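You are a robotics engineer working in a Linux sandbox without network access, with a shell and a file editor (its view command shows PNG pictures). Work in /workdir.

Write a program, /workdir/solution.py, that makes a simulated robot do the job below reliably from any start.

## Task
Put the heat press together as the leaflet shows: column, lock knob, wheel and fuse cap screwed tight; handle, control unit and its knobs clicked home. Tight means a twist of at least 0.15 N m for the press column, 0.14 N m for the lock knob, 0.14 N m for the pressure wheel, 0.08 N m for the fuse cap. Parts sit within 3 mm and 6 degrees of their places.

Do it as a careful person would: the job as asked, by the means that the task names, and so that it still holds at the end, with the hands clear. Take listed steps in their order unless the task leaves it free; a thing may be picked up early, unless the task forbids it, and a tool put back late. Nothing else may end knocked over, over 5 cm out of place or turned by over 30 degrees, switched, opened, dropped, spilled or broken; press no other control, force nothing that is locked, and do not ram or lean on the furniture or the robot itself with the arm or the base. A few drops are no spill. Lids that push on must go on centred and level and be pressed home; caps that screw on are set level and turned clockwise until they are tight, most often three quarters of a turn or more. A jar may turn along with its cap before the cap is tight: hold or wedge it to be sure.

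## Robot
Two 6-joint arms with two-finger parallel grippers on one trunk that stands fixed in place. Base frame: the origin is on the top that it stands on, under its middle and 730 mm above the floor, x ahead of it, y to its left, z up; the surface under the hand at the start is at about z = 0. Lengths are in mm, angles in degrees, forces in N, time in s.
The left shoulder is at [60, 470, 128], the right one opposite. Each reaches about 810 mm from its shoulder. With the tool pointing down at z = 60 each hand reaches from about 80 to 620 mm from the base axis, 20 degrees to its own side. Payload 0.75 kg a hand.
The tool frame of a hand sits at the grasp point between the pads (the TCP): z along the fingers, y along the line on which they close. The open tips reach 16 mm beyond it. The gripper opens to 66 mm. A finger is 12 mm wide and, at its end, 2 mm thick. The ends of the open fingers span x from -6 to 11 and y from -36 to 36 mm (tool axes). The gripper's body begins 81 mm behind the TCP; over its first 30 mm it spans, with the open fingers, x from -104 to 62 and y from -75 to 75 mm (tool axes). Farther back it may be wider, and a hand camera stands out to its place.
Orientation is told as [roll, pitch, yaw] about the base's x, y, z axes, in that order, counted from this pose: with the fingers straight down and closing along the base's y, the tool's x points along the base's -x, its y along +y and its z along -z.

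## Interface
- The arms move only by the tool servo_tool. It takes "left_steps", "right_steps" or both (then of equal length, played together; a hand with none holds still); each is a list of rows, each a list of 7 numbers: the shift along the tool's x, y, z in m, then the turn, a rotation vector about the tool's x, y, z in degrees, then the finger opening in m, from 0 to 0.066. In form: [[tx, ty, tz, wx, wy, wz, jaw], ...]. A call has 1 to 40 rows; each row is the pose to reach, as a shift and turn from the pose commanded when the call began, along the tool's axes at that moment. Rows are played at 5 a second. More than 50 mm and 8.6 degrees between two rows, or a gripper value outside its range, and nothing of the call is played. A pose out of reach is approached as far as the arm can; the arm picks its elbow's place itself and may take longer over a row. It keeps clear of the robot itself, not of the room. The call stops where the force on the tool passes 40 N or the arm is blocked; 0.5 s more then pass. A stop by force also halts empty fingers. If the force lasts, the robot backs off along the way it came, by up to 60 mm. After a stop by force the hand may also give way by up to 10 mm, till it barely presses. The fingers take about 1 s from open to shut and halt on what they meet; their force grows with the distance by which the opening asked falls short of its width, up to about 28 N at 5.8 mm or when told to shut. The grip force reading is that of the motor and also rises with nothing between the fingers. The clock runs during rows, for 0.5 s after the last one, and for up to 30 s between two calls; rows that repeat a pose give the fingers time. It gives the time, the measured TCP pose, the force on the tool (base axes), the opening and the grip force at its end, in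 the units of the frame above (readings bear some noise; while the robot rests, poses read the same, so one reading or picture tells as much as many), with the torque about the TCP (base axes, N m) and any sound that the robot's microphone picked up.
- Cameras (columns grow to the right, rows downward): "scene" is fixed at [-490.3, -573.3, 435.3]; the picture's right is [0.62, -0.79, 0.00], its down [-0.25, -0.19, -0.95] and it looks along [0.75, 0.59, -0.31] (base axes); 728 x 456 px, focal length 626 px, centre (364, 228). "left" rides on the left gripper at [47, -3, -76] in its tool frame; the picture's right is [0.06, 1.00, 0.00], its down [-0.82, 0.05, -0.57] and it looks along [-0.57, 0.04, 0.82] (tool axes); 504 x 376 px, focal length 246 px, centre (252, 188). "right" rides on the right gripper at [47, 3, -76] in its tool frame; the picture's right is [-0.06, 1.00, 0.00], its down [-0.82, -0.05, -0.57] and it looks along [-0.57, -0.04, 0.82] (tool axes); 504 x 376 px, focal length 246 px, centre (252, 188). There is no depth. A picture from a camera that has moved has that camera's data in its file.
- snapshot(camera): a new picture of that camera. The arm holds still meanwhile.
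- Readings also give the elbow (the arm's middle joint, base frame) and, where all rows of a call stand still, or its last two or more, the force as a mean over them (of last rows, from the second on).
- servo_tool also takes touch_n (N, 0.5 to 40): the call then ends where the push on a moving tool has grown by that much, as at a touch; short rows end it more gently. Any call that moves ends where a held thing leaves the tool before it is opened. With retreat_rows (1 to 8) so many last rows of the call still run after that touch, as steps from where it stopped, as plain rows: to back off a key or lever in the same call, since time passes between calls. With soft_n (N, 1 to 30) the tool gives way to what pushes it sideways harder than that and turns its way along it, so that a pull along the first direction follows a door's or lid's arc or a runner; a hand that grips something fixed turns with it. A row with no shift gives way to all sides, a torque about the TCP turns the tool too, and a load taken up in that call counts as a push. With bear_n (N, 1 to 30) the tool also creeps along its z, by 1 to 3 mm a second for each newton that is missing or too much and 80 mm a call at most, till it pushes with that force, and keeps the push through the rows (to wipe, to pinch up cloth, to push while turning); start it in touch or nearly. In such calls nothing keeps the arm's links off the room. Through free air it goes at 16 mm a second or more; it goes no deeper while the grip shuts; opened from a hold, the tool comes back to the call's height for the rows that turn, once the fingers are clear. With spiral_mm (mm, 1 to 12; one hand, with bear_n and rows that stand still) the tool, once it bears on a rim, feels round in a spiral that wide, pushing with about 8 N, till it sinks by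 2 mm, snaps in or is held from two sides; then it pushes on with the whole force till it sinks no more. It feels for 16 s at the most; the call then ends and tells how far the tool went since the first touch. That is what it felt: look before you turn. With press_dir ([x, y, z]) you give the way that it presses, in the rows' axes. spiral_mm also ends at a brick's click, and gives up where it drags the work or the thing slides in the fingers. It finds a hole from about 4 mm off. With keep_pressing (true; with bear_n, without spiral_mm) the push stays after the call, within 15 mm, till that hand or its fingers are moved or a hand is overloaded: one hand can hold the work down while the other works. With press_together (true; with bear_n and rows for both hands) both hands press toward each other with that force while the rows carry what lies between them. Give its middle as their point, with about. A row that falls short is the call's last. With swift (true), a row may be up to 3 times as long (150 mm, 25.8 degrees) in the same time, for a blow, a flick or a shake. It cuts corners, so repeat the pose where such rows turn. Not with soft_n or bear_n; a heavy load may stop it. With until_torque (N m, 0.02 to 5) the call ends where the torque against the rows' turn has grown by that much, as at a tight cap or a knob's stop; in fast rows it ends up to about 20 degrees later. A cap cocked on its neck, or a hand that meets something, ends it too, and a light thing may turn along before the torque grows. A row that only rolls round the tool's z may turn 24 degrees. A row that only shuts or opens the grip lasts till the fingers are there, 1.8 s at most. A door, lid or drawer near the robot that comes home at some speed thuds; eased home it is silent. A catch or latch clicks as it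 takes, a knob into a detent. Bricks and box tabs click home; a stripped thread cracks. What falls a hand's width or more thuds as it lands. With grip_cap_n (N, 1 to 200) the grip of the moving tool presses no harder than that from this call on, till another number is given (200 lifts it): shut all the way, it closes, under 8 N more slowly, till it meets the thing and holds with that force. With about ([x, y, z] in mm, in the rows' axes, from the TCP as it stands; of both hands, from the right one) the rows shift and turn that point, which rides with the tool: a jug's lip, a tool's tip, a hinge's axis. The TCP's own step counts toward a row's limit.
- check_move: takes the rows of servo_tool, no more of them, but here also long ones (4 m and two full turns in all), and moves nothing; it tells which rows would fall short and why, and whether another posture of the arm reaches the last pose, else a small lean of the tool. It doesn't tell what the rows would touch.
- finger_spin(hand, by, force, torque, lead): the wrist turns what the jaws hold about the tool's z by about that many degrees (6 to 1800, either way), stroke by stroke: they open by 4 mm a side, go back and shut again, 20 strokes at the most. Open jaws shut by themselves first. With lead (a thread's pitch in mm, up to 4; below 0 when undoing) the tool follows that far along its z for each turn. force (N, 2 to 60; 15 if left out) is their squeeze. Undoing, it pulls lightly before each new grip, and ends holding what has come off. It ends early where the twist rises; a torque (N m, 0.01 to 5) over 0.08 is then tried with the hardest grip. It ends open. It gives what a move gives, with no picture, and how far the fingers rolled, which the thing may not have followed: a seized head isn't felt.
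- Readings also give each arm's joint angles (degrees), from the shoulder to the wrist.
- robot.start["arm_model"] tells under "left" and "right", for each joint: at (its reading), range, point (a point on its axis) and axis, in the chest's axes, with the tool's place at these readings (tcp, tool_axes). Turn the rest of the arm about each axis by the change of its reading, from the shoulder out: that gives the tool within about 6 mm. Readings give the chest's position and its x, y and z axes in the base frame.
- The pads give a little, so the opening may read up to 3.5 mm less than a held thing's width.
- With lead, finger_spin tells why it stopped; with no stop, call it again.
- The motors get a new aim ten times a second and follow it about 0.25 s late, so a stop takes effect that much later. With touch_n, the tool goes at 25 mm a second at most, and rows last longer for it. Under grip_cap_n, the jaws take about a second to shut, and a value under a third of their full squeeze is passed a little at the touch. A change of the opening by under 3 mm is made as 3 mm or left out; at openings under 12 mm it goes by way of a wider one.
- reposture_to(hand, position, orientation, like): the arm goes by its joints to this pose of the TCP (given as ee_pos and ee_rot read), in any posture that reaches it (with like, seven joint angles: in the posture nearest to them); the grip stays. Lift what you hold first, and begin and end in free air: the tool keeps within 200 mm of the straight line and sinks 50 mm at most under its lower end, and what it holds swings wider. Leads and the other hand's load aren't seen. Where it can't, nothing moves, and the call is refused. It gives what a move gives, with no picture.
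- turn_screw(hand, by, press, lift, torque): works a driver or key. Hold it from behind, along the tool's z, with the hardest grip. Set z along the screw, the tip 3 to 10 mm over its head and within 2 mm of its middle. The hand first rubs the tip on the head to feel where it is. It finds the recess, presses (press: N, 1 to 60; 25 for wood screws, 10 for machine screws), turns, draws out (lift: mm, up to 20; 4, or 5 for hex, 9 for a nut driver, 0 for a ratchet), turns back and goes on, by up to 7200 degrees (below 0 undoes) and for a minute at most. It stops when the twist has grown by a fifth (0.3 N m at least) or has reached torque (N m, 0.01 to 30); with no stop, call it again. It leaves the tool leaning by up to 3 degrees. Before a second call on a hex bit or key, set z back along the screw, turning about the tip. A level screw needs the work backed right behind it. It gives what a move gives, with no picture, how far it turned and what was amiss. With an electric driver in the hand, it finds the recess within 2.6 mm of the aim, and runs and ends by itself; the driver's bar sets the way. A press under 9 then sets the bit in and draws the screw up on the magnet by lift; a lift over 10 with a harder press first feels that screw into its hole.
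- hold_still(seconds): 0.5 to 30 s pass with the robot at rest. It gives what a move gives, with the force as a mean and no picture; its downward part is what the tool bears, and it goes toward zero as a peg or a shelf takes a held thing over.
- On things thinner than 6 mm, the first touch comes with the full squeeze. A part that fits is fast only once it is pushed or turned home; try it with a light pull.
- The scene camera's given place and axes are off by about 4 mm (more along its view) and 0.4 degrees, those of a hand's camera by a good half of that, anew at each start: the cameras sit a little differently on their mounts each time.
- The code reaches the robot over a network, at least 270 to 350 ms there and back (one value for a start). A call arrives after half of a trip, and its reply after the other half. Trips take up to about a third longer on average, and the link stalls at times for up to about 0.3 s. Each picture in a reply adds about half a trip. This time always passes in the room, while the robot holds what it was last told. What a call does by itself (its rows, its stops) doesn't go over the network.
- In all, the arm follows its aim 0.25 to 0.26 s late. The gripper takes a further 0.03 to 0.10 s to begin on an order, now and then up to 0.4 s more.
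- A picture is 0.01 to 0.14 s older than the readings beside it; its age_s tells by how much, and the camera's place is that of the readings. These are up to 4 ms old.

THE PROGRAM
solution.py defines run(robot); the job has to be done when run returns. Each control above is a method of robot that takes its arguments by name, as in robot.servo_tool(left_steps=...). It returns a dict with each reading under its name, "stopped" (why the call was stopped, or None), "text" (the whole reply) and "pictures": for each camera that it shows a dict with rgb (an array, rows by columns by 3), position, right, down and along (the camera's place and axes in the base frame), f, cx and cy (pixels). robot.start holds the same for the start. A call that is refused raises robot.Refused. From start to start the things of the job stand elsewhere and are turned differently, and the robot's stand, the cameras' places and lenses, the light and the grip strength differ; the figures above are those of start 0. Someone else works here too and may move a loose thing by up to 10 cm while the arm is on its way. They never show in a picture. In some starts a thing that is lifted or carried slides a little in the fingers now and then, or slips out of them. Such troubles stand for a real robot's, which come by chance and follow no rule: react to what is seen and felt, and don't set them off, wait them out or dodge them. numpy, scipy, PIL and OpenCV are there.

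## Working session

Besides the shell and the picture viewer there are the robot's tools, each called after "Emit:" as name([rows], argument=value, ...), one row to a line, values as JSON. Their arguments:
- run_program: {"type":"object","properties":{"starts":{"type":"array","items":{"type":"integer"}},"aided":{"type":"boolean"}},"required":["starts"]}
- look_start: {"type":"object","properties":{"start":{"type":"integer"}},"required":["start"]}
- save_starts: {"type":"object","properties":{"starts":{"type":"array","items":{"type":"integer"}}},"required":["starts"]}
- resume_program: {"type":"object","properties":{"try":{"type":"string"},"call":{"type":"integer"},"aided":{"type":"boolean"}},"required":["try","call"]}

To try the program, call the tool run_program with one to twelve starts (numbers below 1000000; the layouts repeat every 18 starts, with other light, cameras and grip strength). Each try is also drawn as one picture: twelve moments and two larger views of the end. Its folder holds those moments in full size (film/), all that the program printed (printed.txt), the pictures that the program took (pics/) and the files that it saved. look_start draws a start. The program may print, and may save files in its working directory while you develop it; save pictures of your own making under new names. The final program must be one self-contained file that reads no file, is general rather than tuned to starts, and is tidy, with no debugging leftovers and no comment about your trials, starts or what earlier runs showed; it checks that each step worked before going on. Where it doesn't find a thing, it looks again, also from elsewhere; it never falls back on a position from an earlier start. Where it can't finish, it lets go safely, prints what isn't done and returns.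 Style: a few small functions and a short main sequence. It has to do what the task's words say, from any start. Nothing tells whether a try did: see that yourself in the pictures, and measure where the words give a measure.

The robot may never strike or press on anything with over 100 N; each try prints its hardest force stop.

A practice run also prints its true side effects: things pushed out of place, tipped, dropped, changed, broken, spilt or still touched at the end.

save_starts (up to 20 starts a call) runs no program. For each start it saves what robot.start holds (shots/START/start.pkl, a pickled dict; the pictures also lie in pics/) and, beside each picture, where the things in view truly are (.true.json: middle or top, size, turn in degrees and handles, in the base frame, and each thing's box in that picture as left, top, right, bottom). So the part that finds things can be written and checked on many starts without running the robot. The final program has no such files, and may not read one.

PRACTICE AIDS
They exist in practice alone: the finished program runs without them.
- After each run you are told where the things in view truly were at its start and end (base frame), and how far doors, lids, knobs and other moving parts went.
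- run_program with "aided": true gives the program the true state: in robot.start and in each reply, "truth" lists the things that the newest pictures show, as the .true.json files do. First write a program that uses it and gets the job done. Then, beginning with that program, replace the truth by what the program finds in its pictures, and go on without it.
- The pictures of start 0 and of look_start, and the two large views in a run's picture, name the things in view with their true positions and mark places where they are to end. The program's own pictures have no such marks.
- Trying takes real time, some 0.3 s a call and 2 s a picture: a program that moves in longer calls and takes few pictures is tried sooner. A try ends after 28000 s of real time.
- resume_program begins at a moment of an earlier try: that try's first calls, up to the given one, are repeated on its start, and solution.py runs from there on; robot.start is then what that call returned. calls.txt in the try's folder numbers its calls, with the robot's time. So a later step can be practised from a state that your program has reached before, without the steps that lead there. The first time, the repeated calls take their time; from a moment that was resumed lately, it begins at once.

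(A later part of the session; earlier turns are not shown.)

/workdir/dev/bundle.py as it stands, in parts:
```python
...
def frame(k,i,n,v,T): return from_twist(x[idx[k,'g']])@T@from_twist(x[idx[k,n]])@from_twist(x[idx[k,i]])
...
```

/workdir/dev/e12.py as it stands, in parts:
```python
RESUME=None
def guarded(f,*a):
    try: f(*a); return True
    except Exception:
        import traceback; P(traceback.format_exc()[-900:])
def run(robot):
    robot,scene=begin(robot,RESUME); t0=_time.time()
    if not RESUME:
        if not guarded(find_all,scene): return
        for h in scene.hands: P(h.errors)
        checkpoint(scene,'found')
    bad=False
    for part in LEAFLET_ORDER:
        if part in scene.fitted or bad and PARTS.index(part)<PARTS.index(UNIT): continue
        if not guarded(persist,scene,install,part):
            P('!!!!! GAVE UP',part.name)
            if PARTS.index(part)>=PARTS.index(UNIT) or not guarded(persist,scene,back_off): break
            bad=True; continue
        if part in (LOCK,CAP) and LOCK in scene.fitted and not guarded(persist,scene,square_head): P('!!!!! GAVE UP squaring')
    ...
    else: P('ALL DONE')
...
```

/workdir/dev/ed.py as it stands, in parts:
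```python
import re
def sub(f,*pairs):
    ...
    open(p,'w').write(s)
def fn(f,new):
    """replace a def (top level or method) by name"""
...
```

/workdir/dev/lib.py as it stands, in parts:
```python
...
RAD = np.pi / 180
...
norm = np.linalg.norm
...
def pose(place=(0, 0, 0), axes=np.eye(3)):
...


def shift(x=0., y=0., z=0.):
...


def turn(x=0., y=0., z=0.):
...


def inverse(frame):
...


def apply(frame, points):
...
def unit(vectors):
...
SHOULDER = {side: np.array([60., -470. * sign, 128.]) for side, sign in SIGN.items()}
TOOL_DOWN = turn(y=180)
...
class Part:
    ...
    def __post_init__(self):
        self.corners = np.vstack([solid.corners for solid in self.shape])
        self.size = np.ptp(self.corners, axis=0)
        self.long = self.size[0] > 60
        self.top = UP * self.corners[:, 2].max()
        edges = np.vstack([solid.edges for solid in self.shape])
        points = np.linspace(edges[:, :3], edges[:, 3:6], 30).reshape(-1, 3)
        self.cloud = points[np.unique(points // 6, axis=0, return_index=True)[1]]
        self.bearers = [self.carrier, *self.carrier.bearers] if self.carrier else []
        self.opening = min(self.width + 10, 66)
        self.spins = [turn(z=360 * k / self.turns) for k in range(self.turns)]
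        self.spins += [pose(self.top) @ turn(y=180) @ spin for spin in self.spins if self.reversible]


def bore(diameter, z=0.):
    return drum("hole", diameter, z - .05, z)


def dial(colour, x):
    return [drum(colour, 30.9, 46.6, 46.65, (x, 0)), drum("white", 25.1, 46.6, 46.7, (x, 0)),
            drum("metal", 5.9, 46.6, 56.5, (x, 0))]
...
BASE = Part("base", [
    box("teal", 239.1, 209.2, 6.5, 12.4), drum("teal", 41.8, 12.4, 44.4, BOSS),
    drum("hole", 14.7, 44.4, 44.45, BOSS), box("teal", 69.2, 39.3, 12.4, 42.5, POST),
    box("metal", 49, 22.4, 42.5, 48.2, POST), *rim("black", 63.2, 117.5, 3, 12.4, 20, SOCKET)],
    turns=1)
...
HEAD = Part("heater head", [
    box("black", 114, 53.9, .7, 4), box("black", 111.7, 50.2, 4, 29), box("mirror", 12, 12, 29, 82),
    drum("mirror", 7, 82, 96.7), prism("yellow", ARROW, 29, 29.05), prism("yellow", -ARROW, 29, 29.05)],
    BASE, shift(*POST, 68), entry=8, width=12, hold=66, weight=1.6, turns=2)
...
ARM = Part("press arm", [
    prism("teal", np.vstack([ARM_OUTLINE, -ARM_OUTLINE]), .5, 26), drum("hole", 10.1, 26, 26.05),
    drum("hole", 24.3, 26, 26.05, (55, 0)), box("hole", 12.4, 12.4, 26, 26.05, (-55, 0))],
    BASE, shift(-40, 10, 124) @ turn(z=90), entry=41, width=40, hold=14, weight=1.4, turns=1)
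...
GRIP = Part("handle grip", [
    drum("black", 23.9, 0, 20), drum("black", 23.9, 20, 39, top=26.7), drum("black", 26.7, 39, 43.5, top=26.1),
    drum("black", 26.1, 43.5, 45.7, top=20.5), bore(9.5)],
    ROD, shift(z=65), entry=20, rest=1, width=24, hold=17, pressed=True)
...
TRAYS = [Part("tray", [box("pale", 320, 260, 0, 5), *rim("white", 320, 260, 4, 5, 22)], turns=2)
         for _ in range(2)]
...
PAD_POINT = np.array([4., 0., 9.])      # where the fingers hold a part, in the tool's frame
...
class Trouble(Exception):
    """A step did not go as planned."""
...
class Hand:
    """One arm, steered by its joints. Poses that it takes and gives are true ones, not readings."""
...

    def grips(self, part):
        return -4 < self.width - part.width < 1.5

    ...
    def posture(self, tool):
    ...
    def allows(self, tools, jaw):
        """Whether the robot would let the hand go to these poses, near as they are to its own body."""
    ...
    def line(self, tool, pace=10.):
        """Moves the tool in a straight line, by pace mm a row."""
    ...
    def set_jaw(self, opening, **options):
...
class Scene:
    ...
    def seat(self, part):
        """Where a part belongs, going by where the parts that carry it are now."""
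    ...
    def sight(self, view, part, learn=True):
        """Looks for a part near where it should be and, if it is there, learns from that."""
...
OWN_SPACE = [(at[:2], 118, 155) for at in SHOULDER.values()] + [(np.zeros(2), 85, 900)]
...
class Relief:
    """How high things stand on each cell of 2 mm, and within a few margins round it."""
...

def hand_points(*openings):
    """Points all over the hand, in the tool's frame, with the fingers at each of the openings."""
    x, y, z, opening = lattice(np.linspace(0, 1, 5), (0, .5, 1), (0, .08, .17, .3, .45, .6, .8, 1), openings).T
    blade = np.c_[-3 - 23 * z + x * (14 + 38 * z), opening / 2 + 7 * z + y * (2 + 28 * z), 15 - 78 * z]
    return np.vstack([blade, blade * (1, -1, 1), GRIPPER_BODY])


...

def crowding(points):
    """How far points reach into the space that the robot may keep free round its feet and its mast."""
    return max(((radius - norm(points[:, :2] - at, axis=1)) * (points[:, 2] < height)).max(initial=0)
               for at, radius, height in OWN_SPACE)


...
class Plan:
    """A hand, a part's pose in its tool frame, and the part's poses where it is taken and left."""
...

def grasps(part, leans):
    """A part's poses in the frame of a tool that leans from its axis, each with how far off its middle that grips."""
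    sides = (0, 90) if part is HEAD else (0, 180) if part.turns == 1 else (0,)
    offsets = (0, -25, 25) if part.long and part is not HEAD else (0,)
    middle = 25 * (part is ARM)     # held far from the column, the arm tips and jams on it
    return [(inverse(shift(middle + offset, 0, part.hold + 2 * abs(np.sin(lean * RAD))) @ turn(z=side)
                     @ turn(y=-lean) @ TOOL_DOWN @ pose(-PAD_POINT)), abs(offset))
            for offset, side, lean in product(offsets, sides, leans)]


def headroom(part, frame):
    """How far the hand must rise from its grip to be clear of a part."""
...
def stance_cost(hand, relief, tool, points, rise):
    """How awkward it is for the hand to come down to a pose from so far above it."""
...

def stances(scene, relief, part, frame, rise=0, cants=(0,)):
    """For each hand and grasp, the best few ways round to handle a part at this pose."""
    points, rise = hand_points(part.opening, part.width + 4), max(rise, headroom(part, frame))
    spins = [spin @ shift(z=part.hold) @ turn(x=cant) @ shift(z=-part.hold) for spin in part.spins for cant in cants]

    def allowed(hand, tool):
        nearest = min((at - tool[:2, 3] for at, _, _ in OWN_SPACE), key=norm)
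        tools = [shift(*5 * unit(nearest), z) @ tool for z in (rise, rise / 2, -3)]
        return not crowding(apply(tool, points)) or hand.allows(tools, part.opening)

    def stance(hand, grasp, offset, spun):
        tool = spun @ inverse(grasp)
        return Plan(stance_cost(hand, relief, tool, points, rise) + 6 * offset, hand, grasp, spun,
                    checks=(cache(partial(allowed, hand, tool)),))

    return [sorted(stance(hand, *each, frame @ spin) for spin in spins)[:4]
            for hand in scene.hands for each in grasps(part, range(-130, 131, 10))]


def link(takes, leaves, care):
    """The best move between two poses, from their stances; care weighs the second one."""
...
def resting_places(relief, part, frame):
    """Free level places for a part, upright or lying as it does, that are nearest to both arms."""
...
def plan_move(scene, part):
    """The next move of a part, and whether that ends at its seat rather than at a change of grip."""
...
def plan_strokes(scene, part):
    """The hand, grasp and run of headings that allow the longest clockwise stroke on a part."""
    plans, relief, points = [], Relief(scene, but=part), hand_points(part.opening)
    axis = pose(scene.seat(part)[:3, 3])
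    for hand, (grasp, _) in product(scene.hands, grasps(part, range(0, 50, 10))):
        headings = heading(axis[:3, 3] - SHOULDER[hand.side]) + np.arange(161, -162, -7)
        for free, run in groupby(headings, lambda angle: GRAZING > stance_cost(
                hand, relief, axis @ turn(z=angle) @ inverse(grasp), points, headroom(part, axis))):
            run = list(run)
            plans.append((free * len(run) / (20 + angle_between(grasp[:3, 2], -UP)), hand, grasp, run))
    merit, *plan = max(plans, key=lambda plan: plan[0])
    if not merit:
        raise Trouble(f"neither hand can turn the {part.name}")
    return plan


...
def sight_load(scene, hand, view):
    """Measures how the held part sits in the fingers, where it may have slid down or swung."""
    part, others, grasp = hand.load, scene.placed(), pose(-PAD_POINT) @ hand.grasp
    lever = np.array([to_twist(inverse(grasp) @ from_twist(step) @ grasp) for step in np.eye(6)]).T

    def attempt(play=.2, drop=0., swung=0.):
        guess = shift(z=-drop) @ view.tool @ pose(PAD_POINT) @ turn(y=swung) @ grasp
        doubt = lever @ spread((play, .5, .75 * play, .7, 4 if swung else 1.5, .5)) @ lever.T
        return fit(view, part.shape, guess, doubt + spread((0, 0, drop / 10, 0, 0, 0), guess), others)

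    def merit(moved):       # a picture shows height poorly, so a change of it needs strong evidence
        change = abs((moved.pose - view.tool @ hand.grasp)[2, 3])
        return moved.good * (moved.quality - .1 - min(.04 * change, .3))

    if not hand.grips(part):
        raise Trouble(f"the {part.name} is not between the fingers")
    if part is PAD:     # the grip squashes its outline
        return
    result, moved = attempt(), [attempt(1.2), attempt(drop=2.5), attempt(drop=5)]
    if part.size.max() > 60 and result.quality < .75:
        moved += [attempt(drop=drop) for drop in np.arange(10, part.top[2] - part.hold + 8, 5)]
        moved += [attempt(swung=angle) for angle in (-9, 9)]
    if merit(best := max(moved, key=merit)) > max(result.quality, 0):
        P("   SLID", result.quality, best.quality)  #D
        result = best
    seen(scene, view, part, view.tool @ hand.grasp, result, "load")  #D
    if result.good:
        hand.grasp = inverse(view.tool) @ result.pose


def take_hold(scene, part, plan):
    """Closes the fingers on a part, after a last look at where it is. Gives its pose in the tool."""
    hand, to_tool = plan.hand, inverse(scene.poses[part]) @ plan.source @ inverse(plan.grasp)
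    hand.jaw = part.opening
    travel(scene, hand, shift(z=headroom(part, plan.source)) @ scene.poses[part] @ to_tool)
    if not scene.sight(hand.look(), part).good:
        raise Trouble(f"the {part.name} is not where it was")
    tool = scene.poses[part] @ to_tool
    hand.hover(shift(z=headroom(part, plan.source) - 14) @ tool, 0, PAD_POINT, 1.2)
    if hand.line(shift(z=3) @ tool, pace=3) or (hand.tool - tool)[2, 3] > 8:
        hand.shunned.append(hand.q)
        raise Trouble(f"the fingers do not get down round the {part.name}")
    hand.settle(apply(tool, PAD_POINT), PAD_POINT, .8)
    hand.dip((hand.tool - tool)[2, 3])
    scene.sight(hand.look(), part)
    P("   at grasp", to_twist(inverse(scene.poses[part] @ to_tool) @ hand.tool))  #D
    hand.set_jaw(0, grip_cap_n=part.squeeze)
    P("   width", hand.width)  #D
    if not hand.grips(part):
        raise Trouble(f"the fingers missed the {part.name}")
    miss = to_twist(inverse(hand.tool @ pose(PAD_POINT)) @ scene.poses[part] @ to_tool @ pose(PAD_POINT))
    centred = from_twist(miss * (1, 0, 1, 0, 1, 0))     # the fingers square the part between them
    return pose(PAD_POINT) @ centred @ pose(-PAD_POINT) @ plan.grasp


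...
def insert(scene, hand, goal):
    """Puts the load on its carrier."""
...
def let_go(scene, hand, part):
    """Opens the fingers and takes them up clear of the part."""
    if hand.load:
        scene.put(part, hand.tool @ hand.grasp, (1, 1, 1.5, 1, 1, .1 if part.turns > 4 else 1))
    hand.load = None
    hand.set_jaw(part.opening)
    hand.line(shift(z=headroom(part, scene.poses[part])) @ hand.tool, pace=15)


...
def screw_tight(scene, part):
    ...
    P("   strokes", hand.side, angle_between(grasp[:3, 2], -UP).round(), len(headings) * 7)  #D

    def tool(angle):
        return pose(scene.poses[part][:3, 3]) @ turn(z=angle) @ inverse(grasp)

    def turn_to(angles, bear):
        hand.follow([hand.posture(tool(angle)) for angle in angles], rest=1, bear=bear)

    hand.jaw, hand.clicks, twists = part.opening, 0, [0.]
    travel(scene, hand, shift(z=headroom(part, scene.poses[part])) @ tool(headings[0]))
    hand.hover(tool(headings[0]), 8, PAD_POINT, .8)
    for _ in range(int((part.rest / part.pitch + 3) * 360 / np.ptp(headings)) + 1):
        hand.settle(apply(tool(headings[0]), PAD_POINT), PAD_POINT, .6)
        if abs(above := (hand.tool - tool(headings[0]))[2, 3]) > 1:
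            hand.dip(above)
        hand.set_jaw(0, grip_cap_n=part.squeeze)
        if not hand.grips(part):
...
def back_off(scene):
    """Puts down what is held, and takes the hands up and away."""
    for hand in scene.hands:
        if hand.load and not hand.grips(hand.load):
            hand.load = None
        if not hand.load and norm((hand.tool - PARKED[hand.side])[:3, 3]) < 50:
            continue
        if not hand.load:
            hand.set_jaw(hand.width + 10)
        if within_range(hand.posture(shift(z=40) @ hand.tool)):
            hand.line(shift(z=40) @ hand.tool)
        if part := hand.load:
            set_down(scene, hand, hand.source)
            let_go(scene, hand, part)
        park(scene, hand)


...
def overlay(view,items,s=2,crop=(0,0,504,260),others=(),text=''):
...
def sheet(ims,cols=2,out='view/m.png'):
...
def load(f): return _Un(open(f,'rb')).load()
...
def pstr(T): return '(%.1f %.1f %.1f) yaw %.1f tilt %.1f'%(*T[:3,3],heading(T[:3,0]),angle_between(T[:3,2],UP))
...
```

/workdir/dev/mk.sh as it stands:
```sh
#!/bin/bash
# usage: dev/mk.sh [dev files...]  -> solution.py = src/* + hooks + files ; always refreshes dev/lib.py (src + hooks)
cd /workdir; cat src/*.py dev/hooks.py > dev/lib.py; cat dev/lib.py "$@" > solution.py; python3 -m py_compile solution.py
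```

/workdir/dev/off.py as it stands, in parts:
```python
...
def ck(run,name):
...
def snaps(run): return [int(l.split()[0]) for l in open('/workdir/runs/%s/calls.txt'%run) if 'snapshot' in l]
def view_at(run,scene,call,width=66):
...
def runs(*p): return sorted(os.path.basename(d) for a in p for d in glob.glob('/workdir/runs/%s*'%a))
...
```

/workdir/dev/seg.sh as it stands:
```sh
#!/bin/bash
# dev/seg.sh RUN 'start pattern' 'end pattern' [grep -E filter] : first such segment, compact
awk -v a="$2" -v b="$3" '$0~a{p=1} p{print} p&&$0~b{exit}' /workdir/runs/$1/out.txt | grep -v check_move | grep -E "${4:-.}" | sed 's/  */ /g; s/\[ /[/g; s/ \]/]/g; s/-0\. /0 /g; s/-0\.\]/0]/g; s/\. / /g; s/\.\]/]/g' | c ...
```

Emit:
run_program(starts=[45], aided=true)

```text
start 45: the program ran to its end; ended at 43 s after 115 calls; force stops 0; side effects: none; picture: runs/043_start45/film.png
truly, at the start (base frame, mm): heat press base middle [346.0, 66.0, 25.0], turned -93.0 degrees; lower platen middle [232.0, 392.0, 15.0], turned -90.0 degrees; silicone pad middle [315.0, 392.0, 11.0], turned -90.0 degrees; heater head middle [403.0, 362.0, 54.0], turned -87.0 degrees; coil spring middle [245.0, 300.0, 18.0], turned -143.0 degrees; spacer tube middle [130.0, 322.0, 40.0], turned 145.0 degrees; press arm middle [475.0, 367.0, 18.0], turned 0.0 degrees; fuse middle [385.0, -335.0, 21.0], turned -90.0 degrees; press column middle [465.0, 248.0, 73.0], turned -90.0 degrees; lock knob middle [270.0, -229.0, 17.0], turned 8.0 degrees; pressure wheel middle [121.0, -140.0, 12.0], turned -79.0 degrees; handle grip middle [132.0, -354.0, 13.0], turned -116.0 degrees; control unit middle [425.0, -175.0, 34.0], turned -90.0 degrees; heat knob middle [474.0, -86.0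, 8.0], turned -93.0 degrees; time knob middle [318.0, -281.0, 13.0], turned 56.0 degrees; fuse cap middle [376.0, -420.0, 7.0], turned -117.0 degrees
truly, at the end (base frame, mm): heat press base middle [346.0, 66.0, 25.0], turned -93.0 degrees; lower platen middle [232.0, 392.0, 15.0], turned -90.0 degrees; silicone pad middle [315.0, 392.0, 11.0], turned -90.0 degrees; heater head middle [403.0, 362.0, 54.0], turned -87.0 degrees; coil spring middle [245.0, 300.0, 18.0], turned -143.0 degrees; spacer tube middle [130.0, 322.0, 40.0], turned 145.0 degrees; press arm middle [475.0, 367.0, 18.0], turned 0.0 degrees; fuse middle [385.0, -335.0, 21.0], turned -90.0 degrees; press column middle [465.0, 248.0, 73.0], turned -90.0 degrees; lock knob middle [270.0, -229.0, 17.0], turned 8.0 degrees; pressure wheel middle [121.0, -140.0, 12.0], turned -79.0 degrees; handle grip middle [132.0, -354.0, 13.0], turned -116.0 degrees; control unit middle [425.0, -175.0, 34.0], turned -90.0 degrees; heat knob middle [474.0, -86.0, 8.0], turned -93.0 degrees; time knob middle [318.0, -281.0, 13.0], turned 56.0 degrees; fuse cap middle [376.0, -420.0, 7.0], turned -117.0 degrees
0 3 rows: right hand would fall short: row 3 (row 3: the arm would meet the robot's body; short by 17.0 mm and 2.0 degrees; no clear posture reaches the last pose from here)
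-10 3 rows: right hand would fall short: row 3 (row 3: the arm would meet the robot's body; short by 6.0 mm and 1.0 degrees; no clear posture reaches the last pose from here; it does with the tool turned by [-24.0, 17.0, 0.0] degrees about th
-20 ok
-30 ok
-40 ok
-60 ok
spin 0 lean 0 crowd 43 [-28. 159.  -0.  48.   2.] YYYY..
spin 0 lean 10 crowd 32 [-19. 154.  -0.  54.   2.] YYYYY.
spin 0 lean 20 crowd 18 [-10. 148.  -0.  61.   2.] YYYYY.
spin 0 lean 30 crowd 3 [ -2. 143.  -0.  68.   2.] YYYYYY
spin 0 lean 40 crowd -0 [  6. 138.  -0.  75.   2.] YYYYYY
spin 0 lean 50 crowd -0 [ 14. 134.  -0.  81.   2.] YYYYYY
spin 90 lean 0 crowd 53 [-28. 159.  -0.  48. -79.] Y.....
spin 90 lean 10 crowd 39 [-19. 154.  -0.  54. -79.] Y.....
spin 90 lean 20 crowd 23 [-10. 148.  -0.  61. -79.] YY....
spin 90 lean 30 crowd 5 [ -2. 143.  -0.  68. -79.] YY....
spin 90 lean 40 crowd -0 [  6. 138.  -0.  75. -79.] YYY...
spin 90 lean 50 crowd -0 [ 14. 134.  -0.  81. -79.] YYY...
spin 180 lean 0 crowd 86 [ -28.  159.   -0.   48. -160.] YY....
spin 180 lean 10 crowd 72 [ -19.  154.   -0.   54. -160.] YYY...
spin 180 lean 20 crowd 54 [ -10.  148.   -0.   61. -160.] YYYY..
spin 180 lean 30 crowd 34 [  -2.  143.   -0.   68. -160.] YYYYY.
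spin 180 lean 40 crowd 12 [   6.  138.   -0.   75. -160.] YYYYY.
spin 180 lean 50 crowd -0 [  14.  134.   -0.   81. -160.] YYYYY.
```

```bash
cd /workdir; python3 - <<'E'
import sys; sys.path.insert(0,'dev')
from ed import *
sub('c','''        self.opening = min(self.width + 10, 66)
''','','''for spin in self.spins if self.reversible]
''','''for spin in self.spins if self.reversible]

    def span(self, grasp):
        """How wide it is between the fingers, at this pose in the tool's frame."""
        return self.size[2] if abs(grasp[1, 2]) > .5 else self.width

    def opening(self, grasp):
        return min(self.span(grasp) + 10, 66)
''')
sub('e','''    def grips(self, part):
        return -4 < self.width - part.width < 1.5''','''    def grips(self, part, grasp):
        return -4 < self.width - part.span(grasp) < 1.5''')
sub('g','def hand_points(','@cache\ndef hand_points(')
fn('g','''def grasps(part, leans):
    """A part's poses in the frame of a tool that leans from its axis, each with what speaks against it."""
    sides = (0, 90) if part is HEAD else (0, 180) if part.turns == 1 else (0,)
    offsets = (0, -25, 25) if part.long and part is not HEAD else (0,)
    middle = 25 * (part is ARM)     # held far from the column, the arm tips and jams on it
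    return [(inverse(shift(middle + offset, 0, part.hold + 2 * abs(np.sin(lean * RAD))) @ turn(z=side)
                     @ turn(y=-lean) @ TOOL_DOWN @ pose(-PAD_POINT)), 6 * abs(offset))
            for offset, side, lean in product(offsets, sides, leans)]
''')
fn('g','''def stances(scene, relief, part, frame, rise=0, cants=(0,)):
    """For each hand and grasp, the best few ways round to handle a part at this pose."""
    rise = max(rise, headroom(part, frame))
    spins = [spin @ shift(z=part.hold) @ turn(x=cant) @ shift(z=-part.hold) for spin in part.spins for cant in cants]
    endwise = [(pose(PAD_POINT) @ turn(x=90) @ pose(-part.top / 2), 60)] * (part.turns > 4 and part.top[2] < 50).real

    def allowed(hand, tool, opening):
        nearest = min((at - tool[:2, 3] for at, _, _ in OWN_SPACE), key=norm)
        tools = [shift(*5 * unit(nearest), z) @ tool for z in (rise, rise / 2, -3)]
        return not crowding(apply(tool, hand_points(66)), 15) or hand.allows(tools, opening)

    def stance(hand, grasp, drawback, spun):
        tool, opening = spun @ inverse(grasp), part.opening(grasp)
        cost = stance_cost(hand, relief, tool, hand_points(opening, part.span(grasp) + 4), rise) + drawback
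        return Plan(cost, hand, grasp, spun, checks=(cache(partial(allowed, hand, tool, opening)),))

    return [sorted(stance(hand, *each, frame @ spin) for spin in spins)[:4]
            for hand in scene.hands for each in grasps(part, range(-130, 131, 10)) + endwise]
'''.replace("(part.turns > 4 and part.top[2] < 50).real","int(part.size.max() < 50)"))
sub('g','''def crowding(points):''','def crowding(points, margin=0):','((radius - norm(points','((radius + margin - norm(points',
'''    plans, relief, points = [], Relief(scene, but=part), hand_points(part.opening)
    axis = pose(scene.seat(part)[:3, 3])
    for hand, (grasp, _) in product(scene.hands, grasps(part, range(0, 50, 10))):
''','''    plans, relief, axis = [], Relief(scene, but=part), pose(scene.seat(part)[:3, 3])
    for hand, (grasp, _) in product(scene.hands, grasps(part, range(0, 50, 10))):
        points = hand_points(part.opening(grasp))
''')
sub('h','''    if not hand.grips(part):
        raise Trouble(f"the {part.name} is not between''','''    if not hand.grips(part, hand.grasp):
        raise Trouble(f"the {part.name} is not between''',
'    hand.jaw = part.opening\n','    hand.jaw = part.opening(plan.grasp)\n',
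'''    if not hand.grips(part):
        raise Trouble(f"the fingers missed the {part.name}")
    miss''','''    if not hand.grips(part, plan.grasp):
        raise Trouble(f"the fingers missed the {part.name}")
    miss''','''    hand.set_jaw(part.opening)
    hand.line(shift(z=headroom''','''    hand.set_jaw(hand.width + 11)
    hand.line(shift(z=headroom''','twists = part.opening, 0','twists = part.opening(grasp), 0','if not hand.grips(part):','if not hand.grips(part, grasp):','hand.set_jaw(part.opening)','hand.set_jaw(part.opening(grasp))')
sub('j','hand.grips(hand.load)','hand.grips(hand.load, hand.grasp)')
E
dev/mk.sh dev/e12.py; grep -n "opening\b[^(]" src/[fghij]*.py | grep "part.opening"; cat > /tmp/p3.py <<'E'
import sys; sys.path.insert(0,'/workdir/dev')
from off import *
Hand.allows=lambda s,tools,jaw: abs(tools[0][:2,1]@unit(tools[0][:2,3]-SHOULDER[s.side][:2]))<.4
sc=load('runs/041_start45/ck/780.pkl')[0]; part=GRIP
p,f=plan_move(sc,part); t=p.source@inverse(p.grasp); print(p.cost,f,t[:3,2],t[:3,1],p.hand.posture(t).round(),p.goal[:3,3],p.goal[:3,2])
E
python3 /tmp/p3.py; dev/seg.sh 041_start44 'CHECKPOINT pressure wheel' 'peck' '' 170
```

```text
src/g_plan.py:194:        tool, opening = spun @ inverse(grasp), part.opening(grasp)
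== CHECKPOINT pressure wheel real 1564 cpu 136 call 568
 573 locate lock knob: 0.46 s0.75 q0.61 (212 -152) U0 | 0.19 s0.35 q0.55 (210 -152) U-0 | 0.15 s0.50 q0.31 (214 -152) L168
 573 see lock knob q0.76 n67 d[-1.4 0.2 -4.9 2.6 -1.5 0.1] err [0.4 -2.3 -3.1] tilt 0/3.0
 573 see lock knob q0.56 n56 d[-0.9 0.5 2.5 0 2.3 0.2] err [0.1 -2.1 -1.1] tilt 0/2.7
##### lock knob left cost 65 lean 30 True
 576 see lock knob q0.67 n69 d[0.1 -0.5 0.7 -1 -0.2 0.2] err [0.1 -2.3 -0.7] tilt 0/1.7
 settle 1.5 0.7
 settle 1.0 0.3
 583 see lock knob q0.68 n58 d[-0.1 -0.1 0 -0.9 -0.1 0.4] err [0.1 -2.3 -0.7] tilt 0/0.9
 at grasp [2.16 -0.06 2.79 0.21 1.33 0.51]
 width 34.7
!!!!! TROUBLE 584 the fingers missed the lock knob
 591 locate lock knob: 0.45 s0.74 q0.60 (212 -152) U0 | 0.19 s0.35 q0.54 (210 -152) U1 | 0.12 s0.51 q0.23 (216 -156) L156
 591 see lock knob q0.56 n53 d[-0.4 -1.4 -1.3 -4.7 -0.8 0.3] err [0.4 -2.4 -1] tilt 0/4.8
 591 see lock knob q0.79 n56 d[-0.1 -0.2 0.8 0.1 0 -0.3] err [0.3 -2.5 -0.5] tilt 0/4.7
##### lock knob left cost 94 lean 20 True
 594 see lock knob q0.69 n71 d[-0.5 0.2 -0.7 1.8 0.2 0.1] err [0.1 -2.4 -0.8] tilt 0/3.0
 599 see lock knob q0.73 n70 d[-0.1 0.3 0.6 -0.7 0.1 0.1] err [0 -2.4 -0.5] tilt 0/3.6
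 at grasp [1.02 -0.32 1.81 0.02 1.21 -0.09]
 width 35.0
!!!!! TROUBLE 600 the fingers missed the lock knob
 607 locate lock knob: 0.47 s0.78 q0.60 (214 -152) U0 | 0.16 s0.35 q0.47 (211 -152) U0 | 0.12 s0.49 q0.25 (218 -154) L156
 607 see lock knob q0.56 n53 d[-2.5 1 -4.2 -0.9 5.5 -0.3] err [0.8 -1.2 -2.9] tilt 0/5.6
 607 see lock knob q0.67 n57 d[-1.3 -1 0.8 0.4 2.2 0.5] err [0.3 -2 -0.8] tilt 0/7.7
##### lock knob left cost 122 lean 20 True
 613 see lock knob q0.66 n73 d[0.5 -0.1 0.3 -0.7 -4 0.1] err [0.2 -2.1 -0.9] tilt 0/4.0
 settle 0.9 0.8 1.1 1.4 0.6
 622 see lock knob q0.70 n73 d[0.5 0.1 0.7 0 -1.6 0.1] err [0.4 -2.1 -0.7] tilt 0/2.5
 at grasp [0.24 0.21 0.23 1.67 0.13 -0.35]
 width 30.4
 SLID 0.11666666666666667 0.847813212771021
 625 load lock knob q0.85 n62 d[-3.5 0.3 0.2 0.1 -2 0] err [0.5 -1.9 -1.3] tilt 1/4.7
 627 load lock knob q0.83 n63 d[0.1 -0.1 0 0.2 -0.7 0] err [1.3 -2.1 -0.3] tilt 4/0.4
 627 see base q0.73 n178 d[0 0.5 -0.1 0 0 0] err [0.7 -1.9 -0.6] tilt 0/0.1
 627 see press arm q0.85 n91 d[-0.2 0.1 0 0 0 0] err [0.9 -2.2 0.7] tilt 0/0.2
 dipped to -0.9/1.5 [0.5 0.18 -0.87]
 peck 0 stuck at -0.9 [0.75 -0.04 6.57] [12 -11.1 6]Traceback (most recent call last):
  File "/tmp/p3.py", line 5, in <module>
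    p,f=plan_move(sc,part); t=p.source@inverse(p.grasp); print(p.cost,f,t[:3,2],t[:3,1],p.hand.posture(t).round(),p.goal[:3,3],p.goal[:3,2])
        ~~~~~~~~~^^^^^^^^^
  File "/workdir/dev/lib.py", line 1147, in plan_move
    raise Trouble(f"neither hand can take the {part.name} to its place")
lib.Trouble: neither hand can take the handle grip to its place
```

```bash
cd /workdir && cat > /tmp/p4.py <<'E'
import sys; sys.path.insert(0,'/workdir/dev')
from off import *
sc=load('runs/041_start45/ck/780.pkl')[0]; part=GRIP
T=sc.poses[part]; relief=Relief(sc,but=part)
S=stances(sc,relief,part,T)
for t in S[-1]:
    tool=t.source@inverse(t.grasp); print(t.hand.side,'%.0f'%t.cost,'z',tool[:3,2],'y',tool[:3,1],t.hand.posture(tool).round())
fits=stances(sc,relief,part,shift(z=1)@sc.seat(part),37)
for place in resting_places(relief,part,T):
    r=stances(sc,relief,part,place); print(place[:3,3].round(),place[:3,2],'%.0f'%r[-1][0].cost,'%.0f'%link(r,fits,2).cost)
E
python3 /tmp/p4.py; python3 dev/mont.py runs/041_start44/o/0583_see* runs/041_start44/o/0599_see* runs/041_start44/o/0622_see* runs/041_start44/o/0576_see* -c 2
```

```text
right inf z [-0.56 -0.83 -0.  ] y [ 0.83 -0.56 -0.  ] [  57.   44.  119.    1.  107. -178.]
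right inf z [-0.54 -0.8   0.26] y [ 0.83 -0.56 -0.  ] [  57.   54.  115.    1.  115. -178.]
right inf z [-0.49 -0.72  0.5 ] y [ 0.83 -0.56 -0.  ] [  57.   63.  113.    1.  123. -178.]
right inf z [-0.4  -0.59  0.71] y [ 0.83 -0.56 -0.  ] [  57.   71.  113.    1.  130. -178.]
[175.   0.   0.] [0. 0. 1.] inf 50
[100.   0.   0.] [0. 0. 1.] inf 96
[160. -75.   0.] [0. 0. 1.] inf 50
[160.  75.   0.] [0. 0. 1.] inf 50
[152.   0.  13.] [1. 0. 0.] 60 114
[77.  0. 13.] [1. 0. 0.] 4156 118
[137. -75.  13.] [1. 0. 0.] 60 115
[137.  75.  13.] [1. 0. 0.] 62 133
[164. -20.  13.] [0.5  0.87 0.  ] 69 126
[ 89. -20.  13.] [0.5  0.87 0.  ] 100 114
[149. -95.  13.] [0.5  0.87 0.  ] 73 111
[149.  55.  13.] [0.5  0.87 0.  ] 63 129
[186. -20.  13.] [-0.5   0.87  0.  ] 71 116
[111. -20.  13.] [-0.5   0.87  0.  ] 99 inf
[171. -95.  13.] [-0.5   0.87  0.  ] 67 133
[171.  55.  13.] [-0.5   0.87  0.  ] 131 115
[198.  -0.  13.] [-1.  0.  0.] 74 137
[123.  -0.  13.] [-1.  0.  0.] inf inf
[183. -75.  13.] [-1.  0.  0.] 74 139
[183.  75.  13.] [-1.  0.  0.] 83 137
[186.  20.  13.] [-0.5  -0.87  0.  ] 64 120
[111.  20.  13.] [-0.5  -0.87  0.  ] 89 inf
[171. -55.  13.] [-0.5  -0.87  0.  ] 64 119
[171.  95.  13.] [-0.5  -0.87  0.  ] 64 132
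[164.  20.  13.] [ 0.5  -0.87  0.  ] 69 116
[89. 20. 13.] [ 0.5  -0.87  0.  ] 85 125
[149. -55.  13.] [ 0.5  -0.87  0.  ] 64 117
[149.  95.  13.] [ 0.5  -0.87  0.  ] 70 118
```

View /workdir/view/m.png

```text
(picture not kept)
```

```bash
cd /workdir && python3 - <<'E'
import sys; sys.path.insert(0,'dev')
from ed import *
sub('g','''[(pose(PAD_POINT) @ turn(x=90) @ pose(-part.top / 2), 60)] * int(part.size.max() < 50)''','''[(pose(PAD_POINT) @ turn(x=x) @ pose(-part.top / 2), 60) for x in (90, -90) if part.size.max() < 50]''')
E
dev/mk.sh dev/e12.py; python3 /tmp/p3.py; cat > /tmp/t1.py <<'E'
import sys; sys.path.insert(0,'/workdir/dev')
from off import *
for run in runs('041'):
    sc,n=ck(run,'pressure wheel'); tr=load('runs/%s/ck/%d.pkl'%(run,n))[1]
    b=sc.poses[BASE][:2,3]-tr['heat press base']['centre'][:2]
    print(run[-2:],[(min((sc.poses[t][:2,3]-tr[k]['centre'][:2]-b for t in TRAYS if t in sc.poses),key=norm).round(1).tolist(),tr[k]['size']) for k in('platen tray','control tray')])
run='041_start44'; ims=[]
ss=[s for s in snaps(run) if 568<s<=583]; sc=load('runs/%s/ck/%d.pkl'%(run,ss[0]-1))[0]
for n in ss:
    s2=load('runs/%s/ck/%d.pkl'%(run,n-1))[0]
    for a,b in zip(sc.hands,s2.hands): a.q=b.q
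    v=view_at(run,sc,n,min(h.width for h in s2.hands))
    for t in TRAYS:
        if sc.poses[t][1,3]<0:
            if len(ims)<2: ims.append(overlay(v,[(t.shape,sc.poses[t])],1.5))
            r=sc.sight(v,t); print(n,r.quality,r.count,pstr(sc.poses[t]))
sheet(ims)
E
python3 /tmp/t1.py
```

```text
321.5570912647497 False [-0.28 -0.41 -0.87] [-0.83  0.56  0.  ] [ 57.  -0. 142.   1.  67.   3.] [148.57 -94.79  13.42] [0.5  0.87 0.  ]
22 [([2.6, -5.5], [260.0, 320.0, 19.0]), ([0.9, 4.2], [260.0, 320.0, 25.0])]Traceback (most recent call last):
  File "/tmp/t1.py", line 6, in <module>
    print(run[-2:],[(min((sc.poses[t][:2,3]-tr[k]['centre'][:2]-b for t in TRAYS if t in sc.poses),key=norm).round(1).tolist(),tr[k]['size']) for k in('platen tray','control tray')])
                     ~~~^^^^^^^^^^^^^^^^^^^^^^^^^^^^^^^^^^^^^^^^^^^^^^^^^^^^^^^^^^^^^^^^^^^^^^^^^^^^^^^^^^^^
  File "/tmp/t1.py", line 6, in <genexpr>
    print(run[-2:],[(min((sc.poses[t][:2,3]-tr[k]['centre'][:2]-b for t in TRAYS if t in sc.poses),key=norm).round(1).tolist(),tr[k]['size']) for k in('platen tray','control tray')])
                                            ~~^^^
KeyError: 'platen tray'
```

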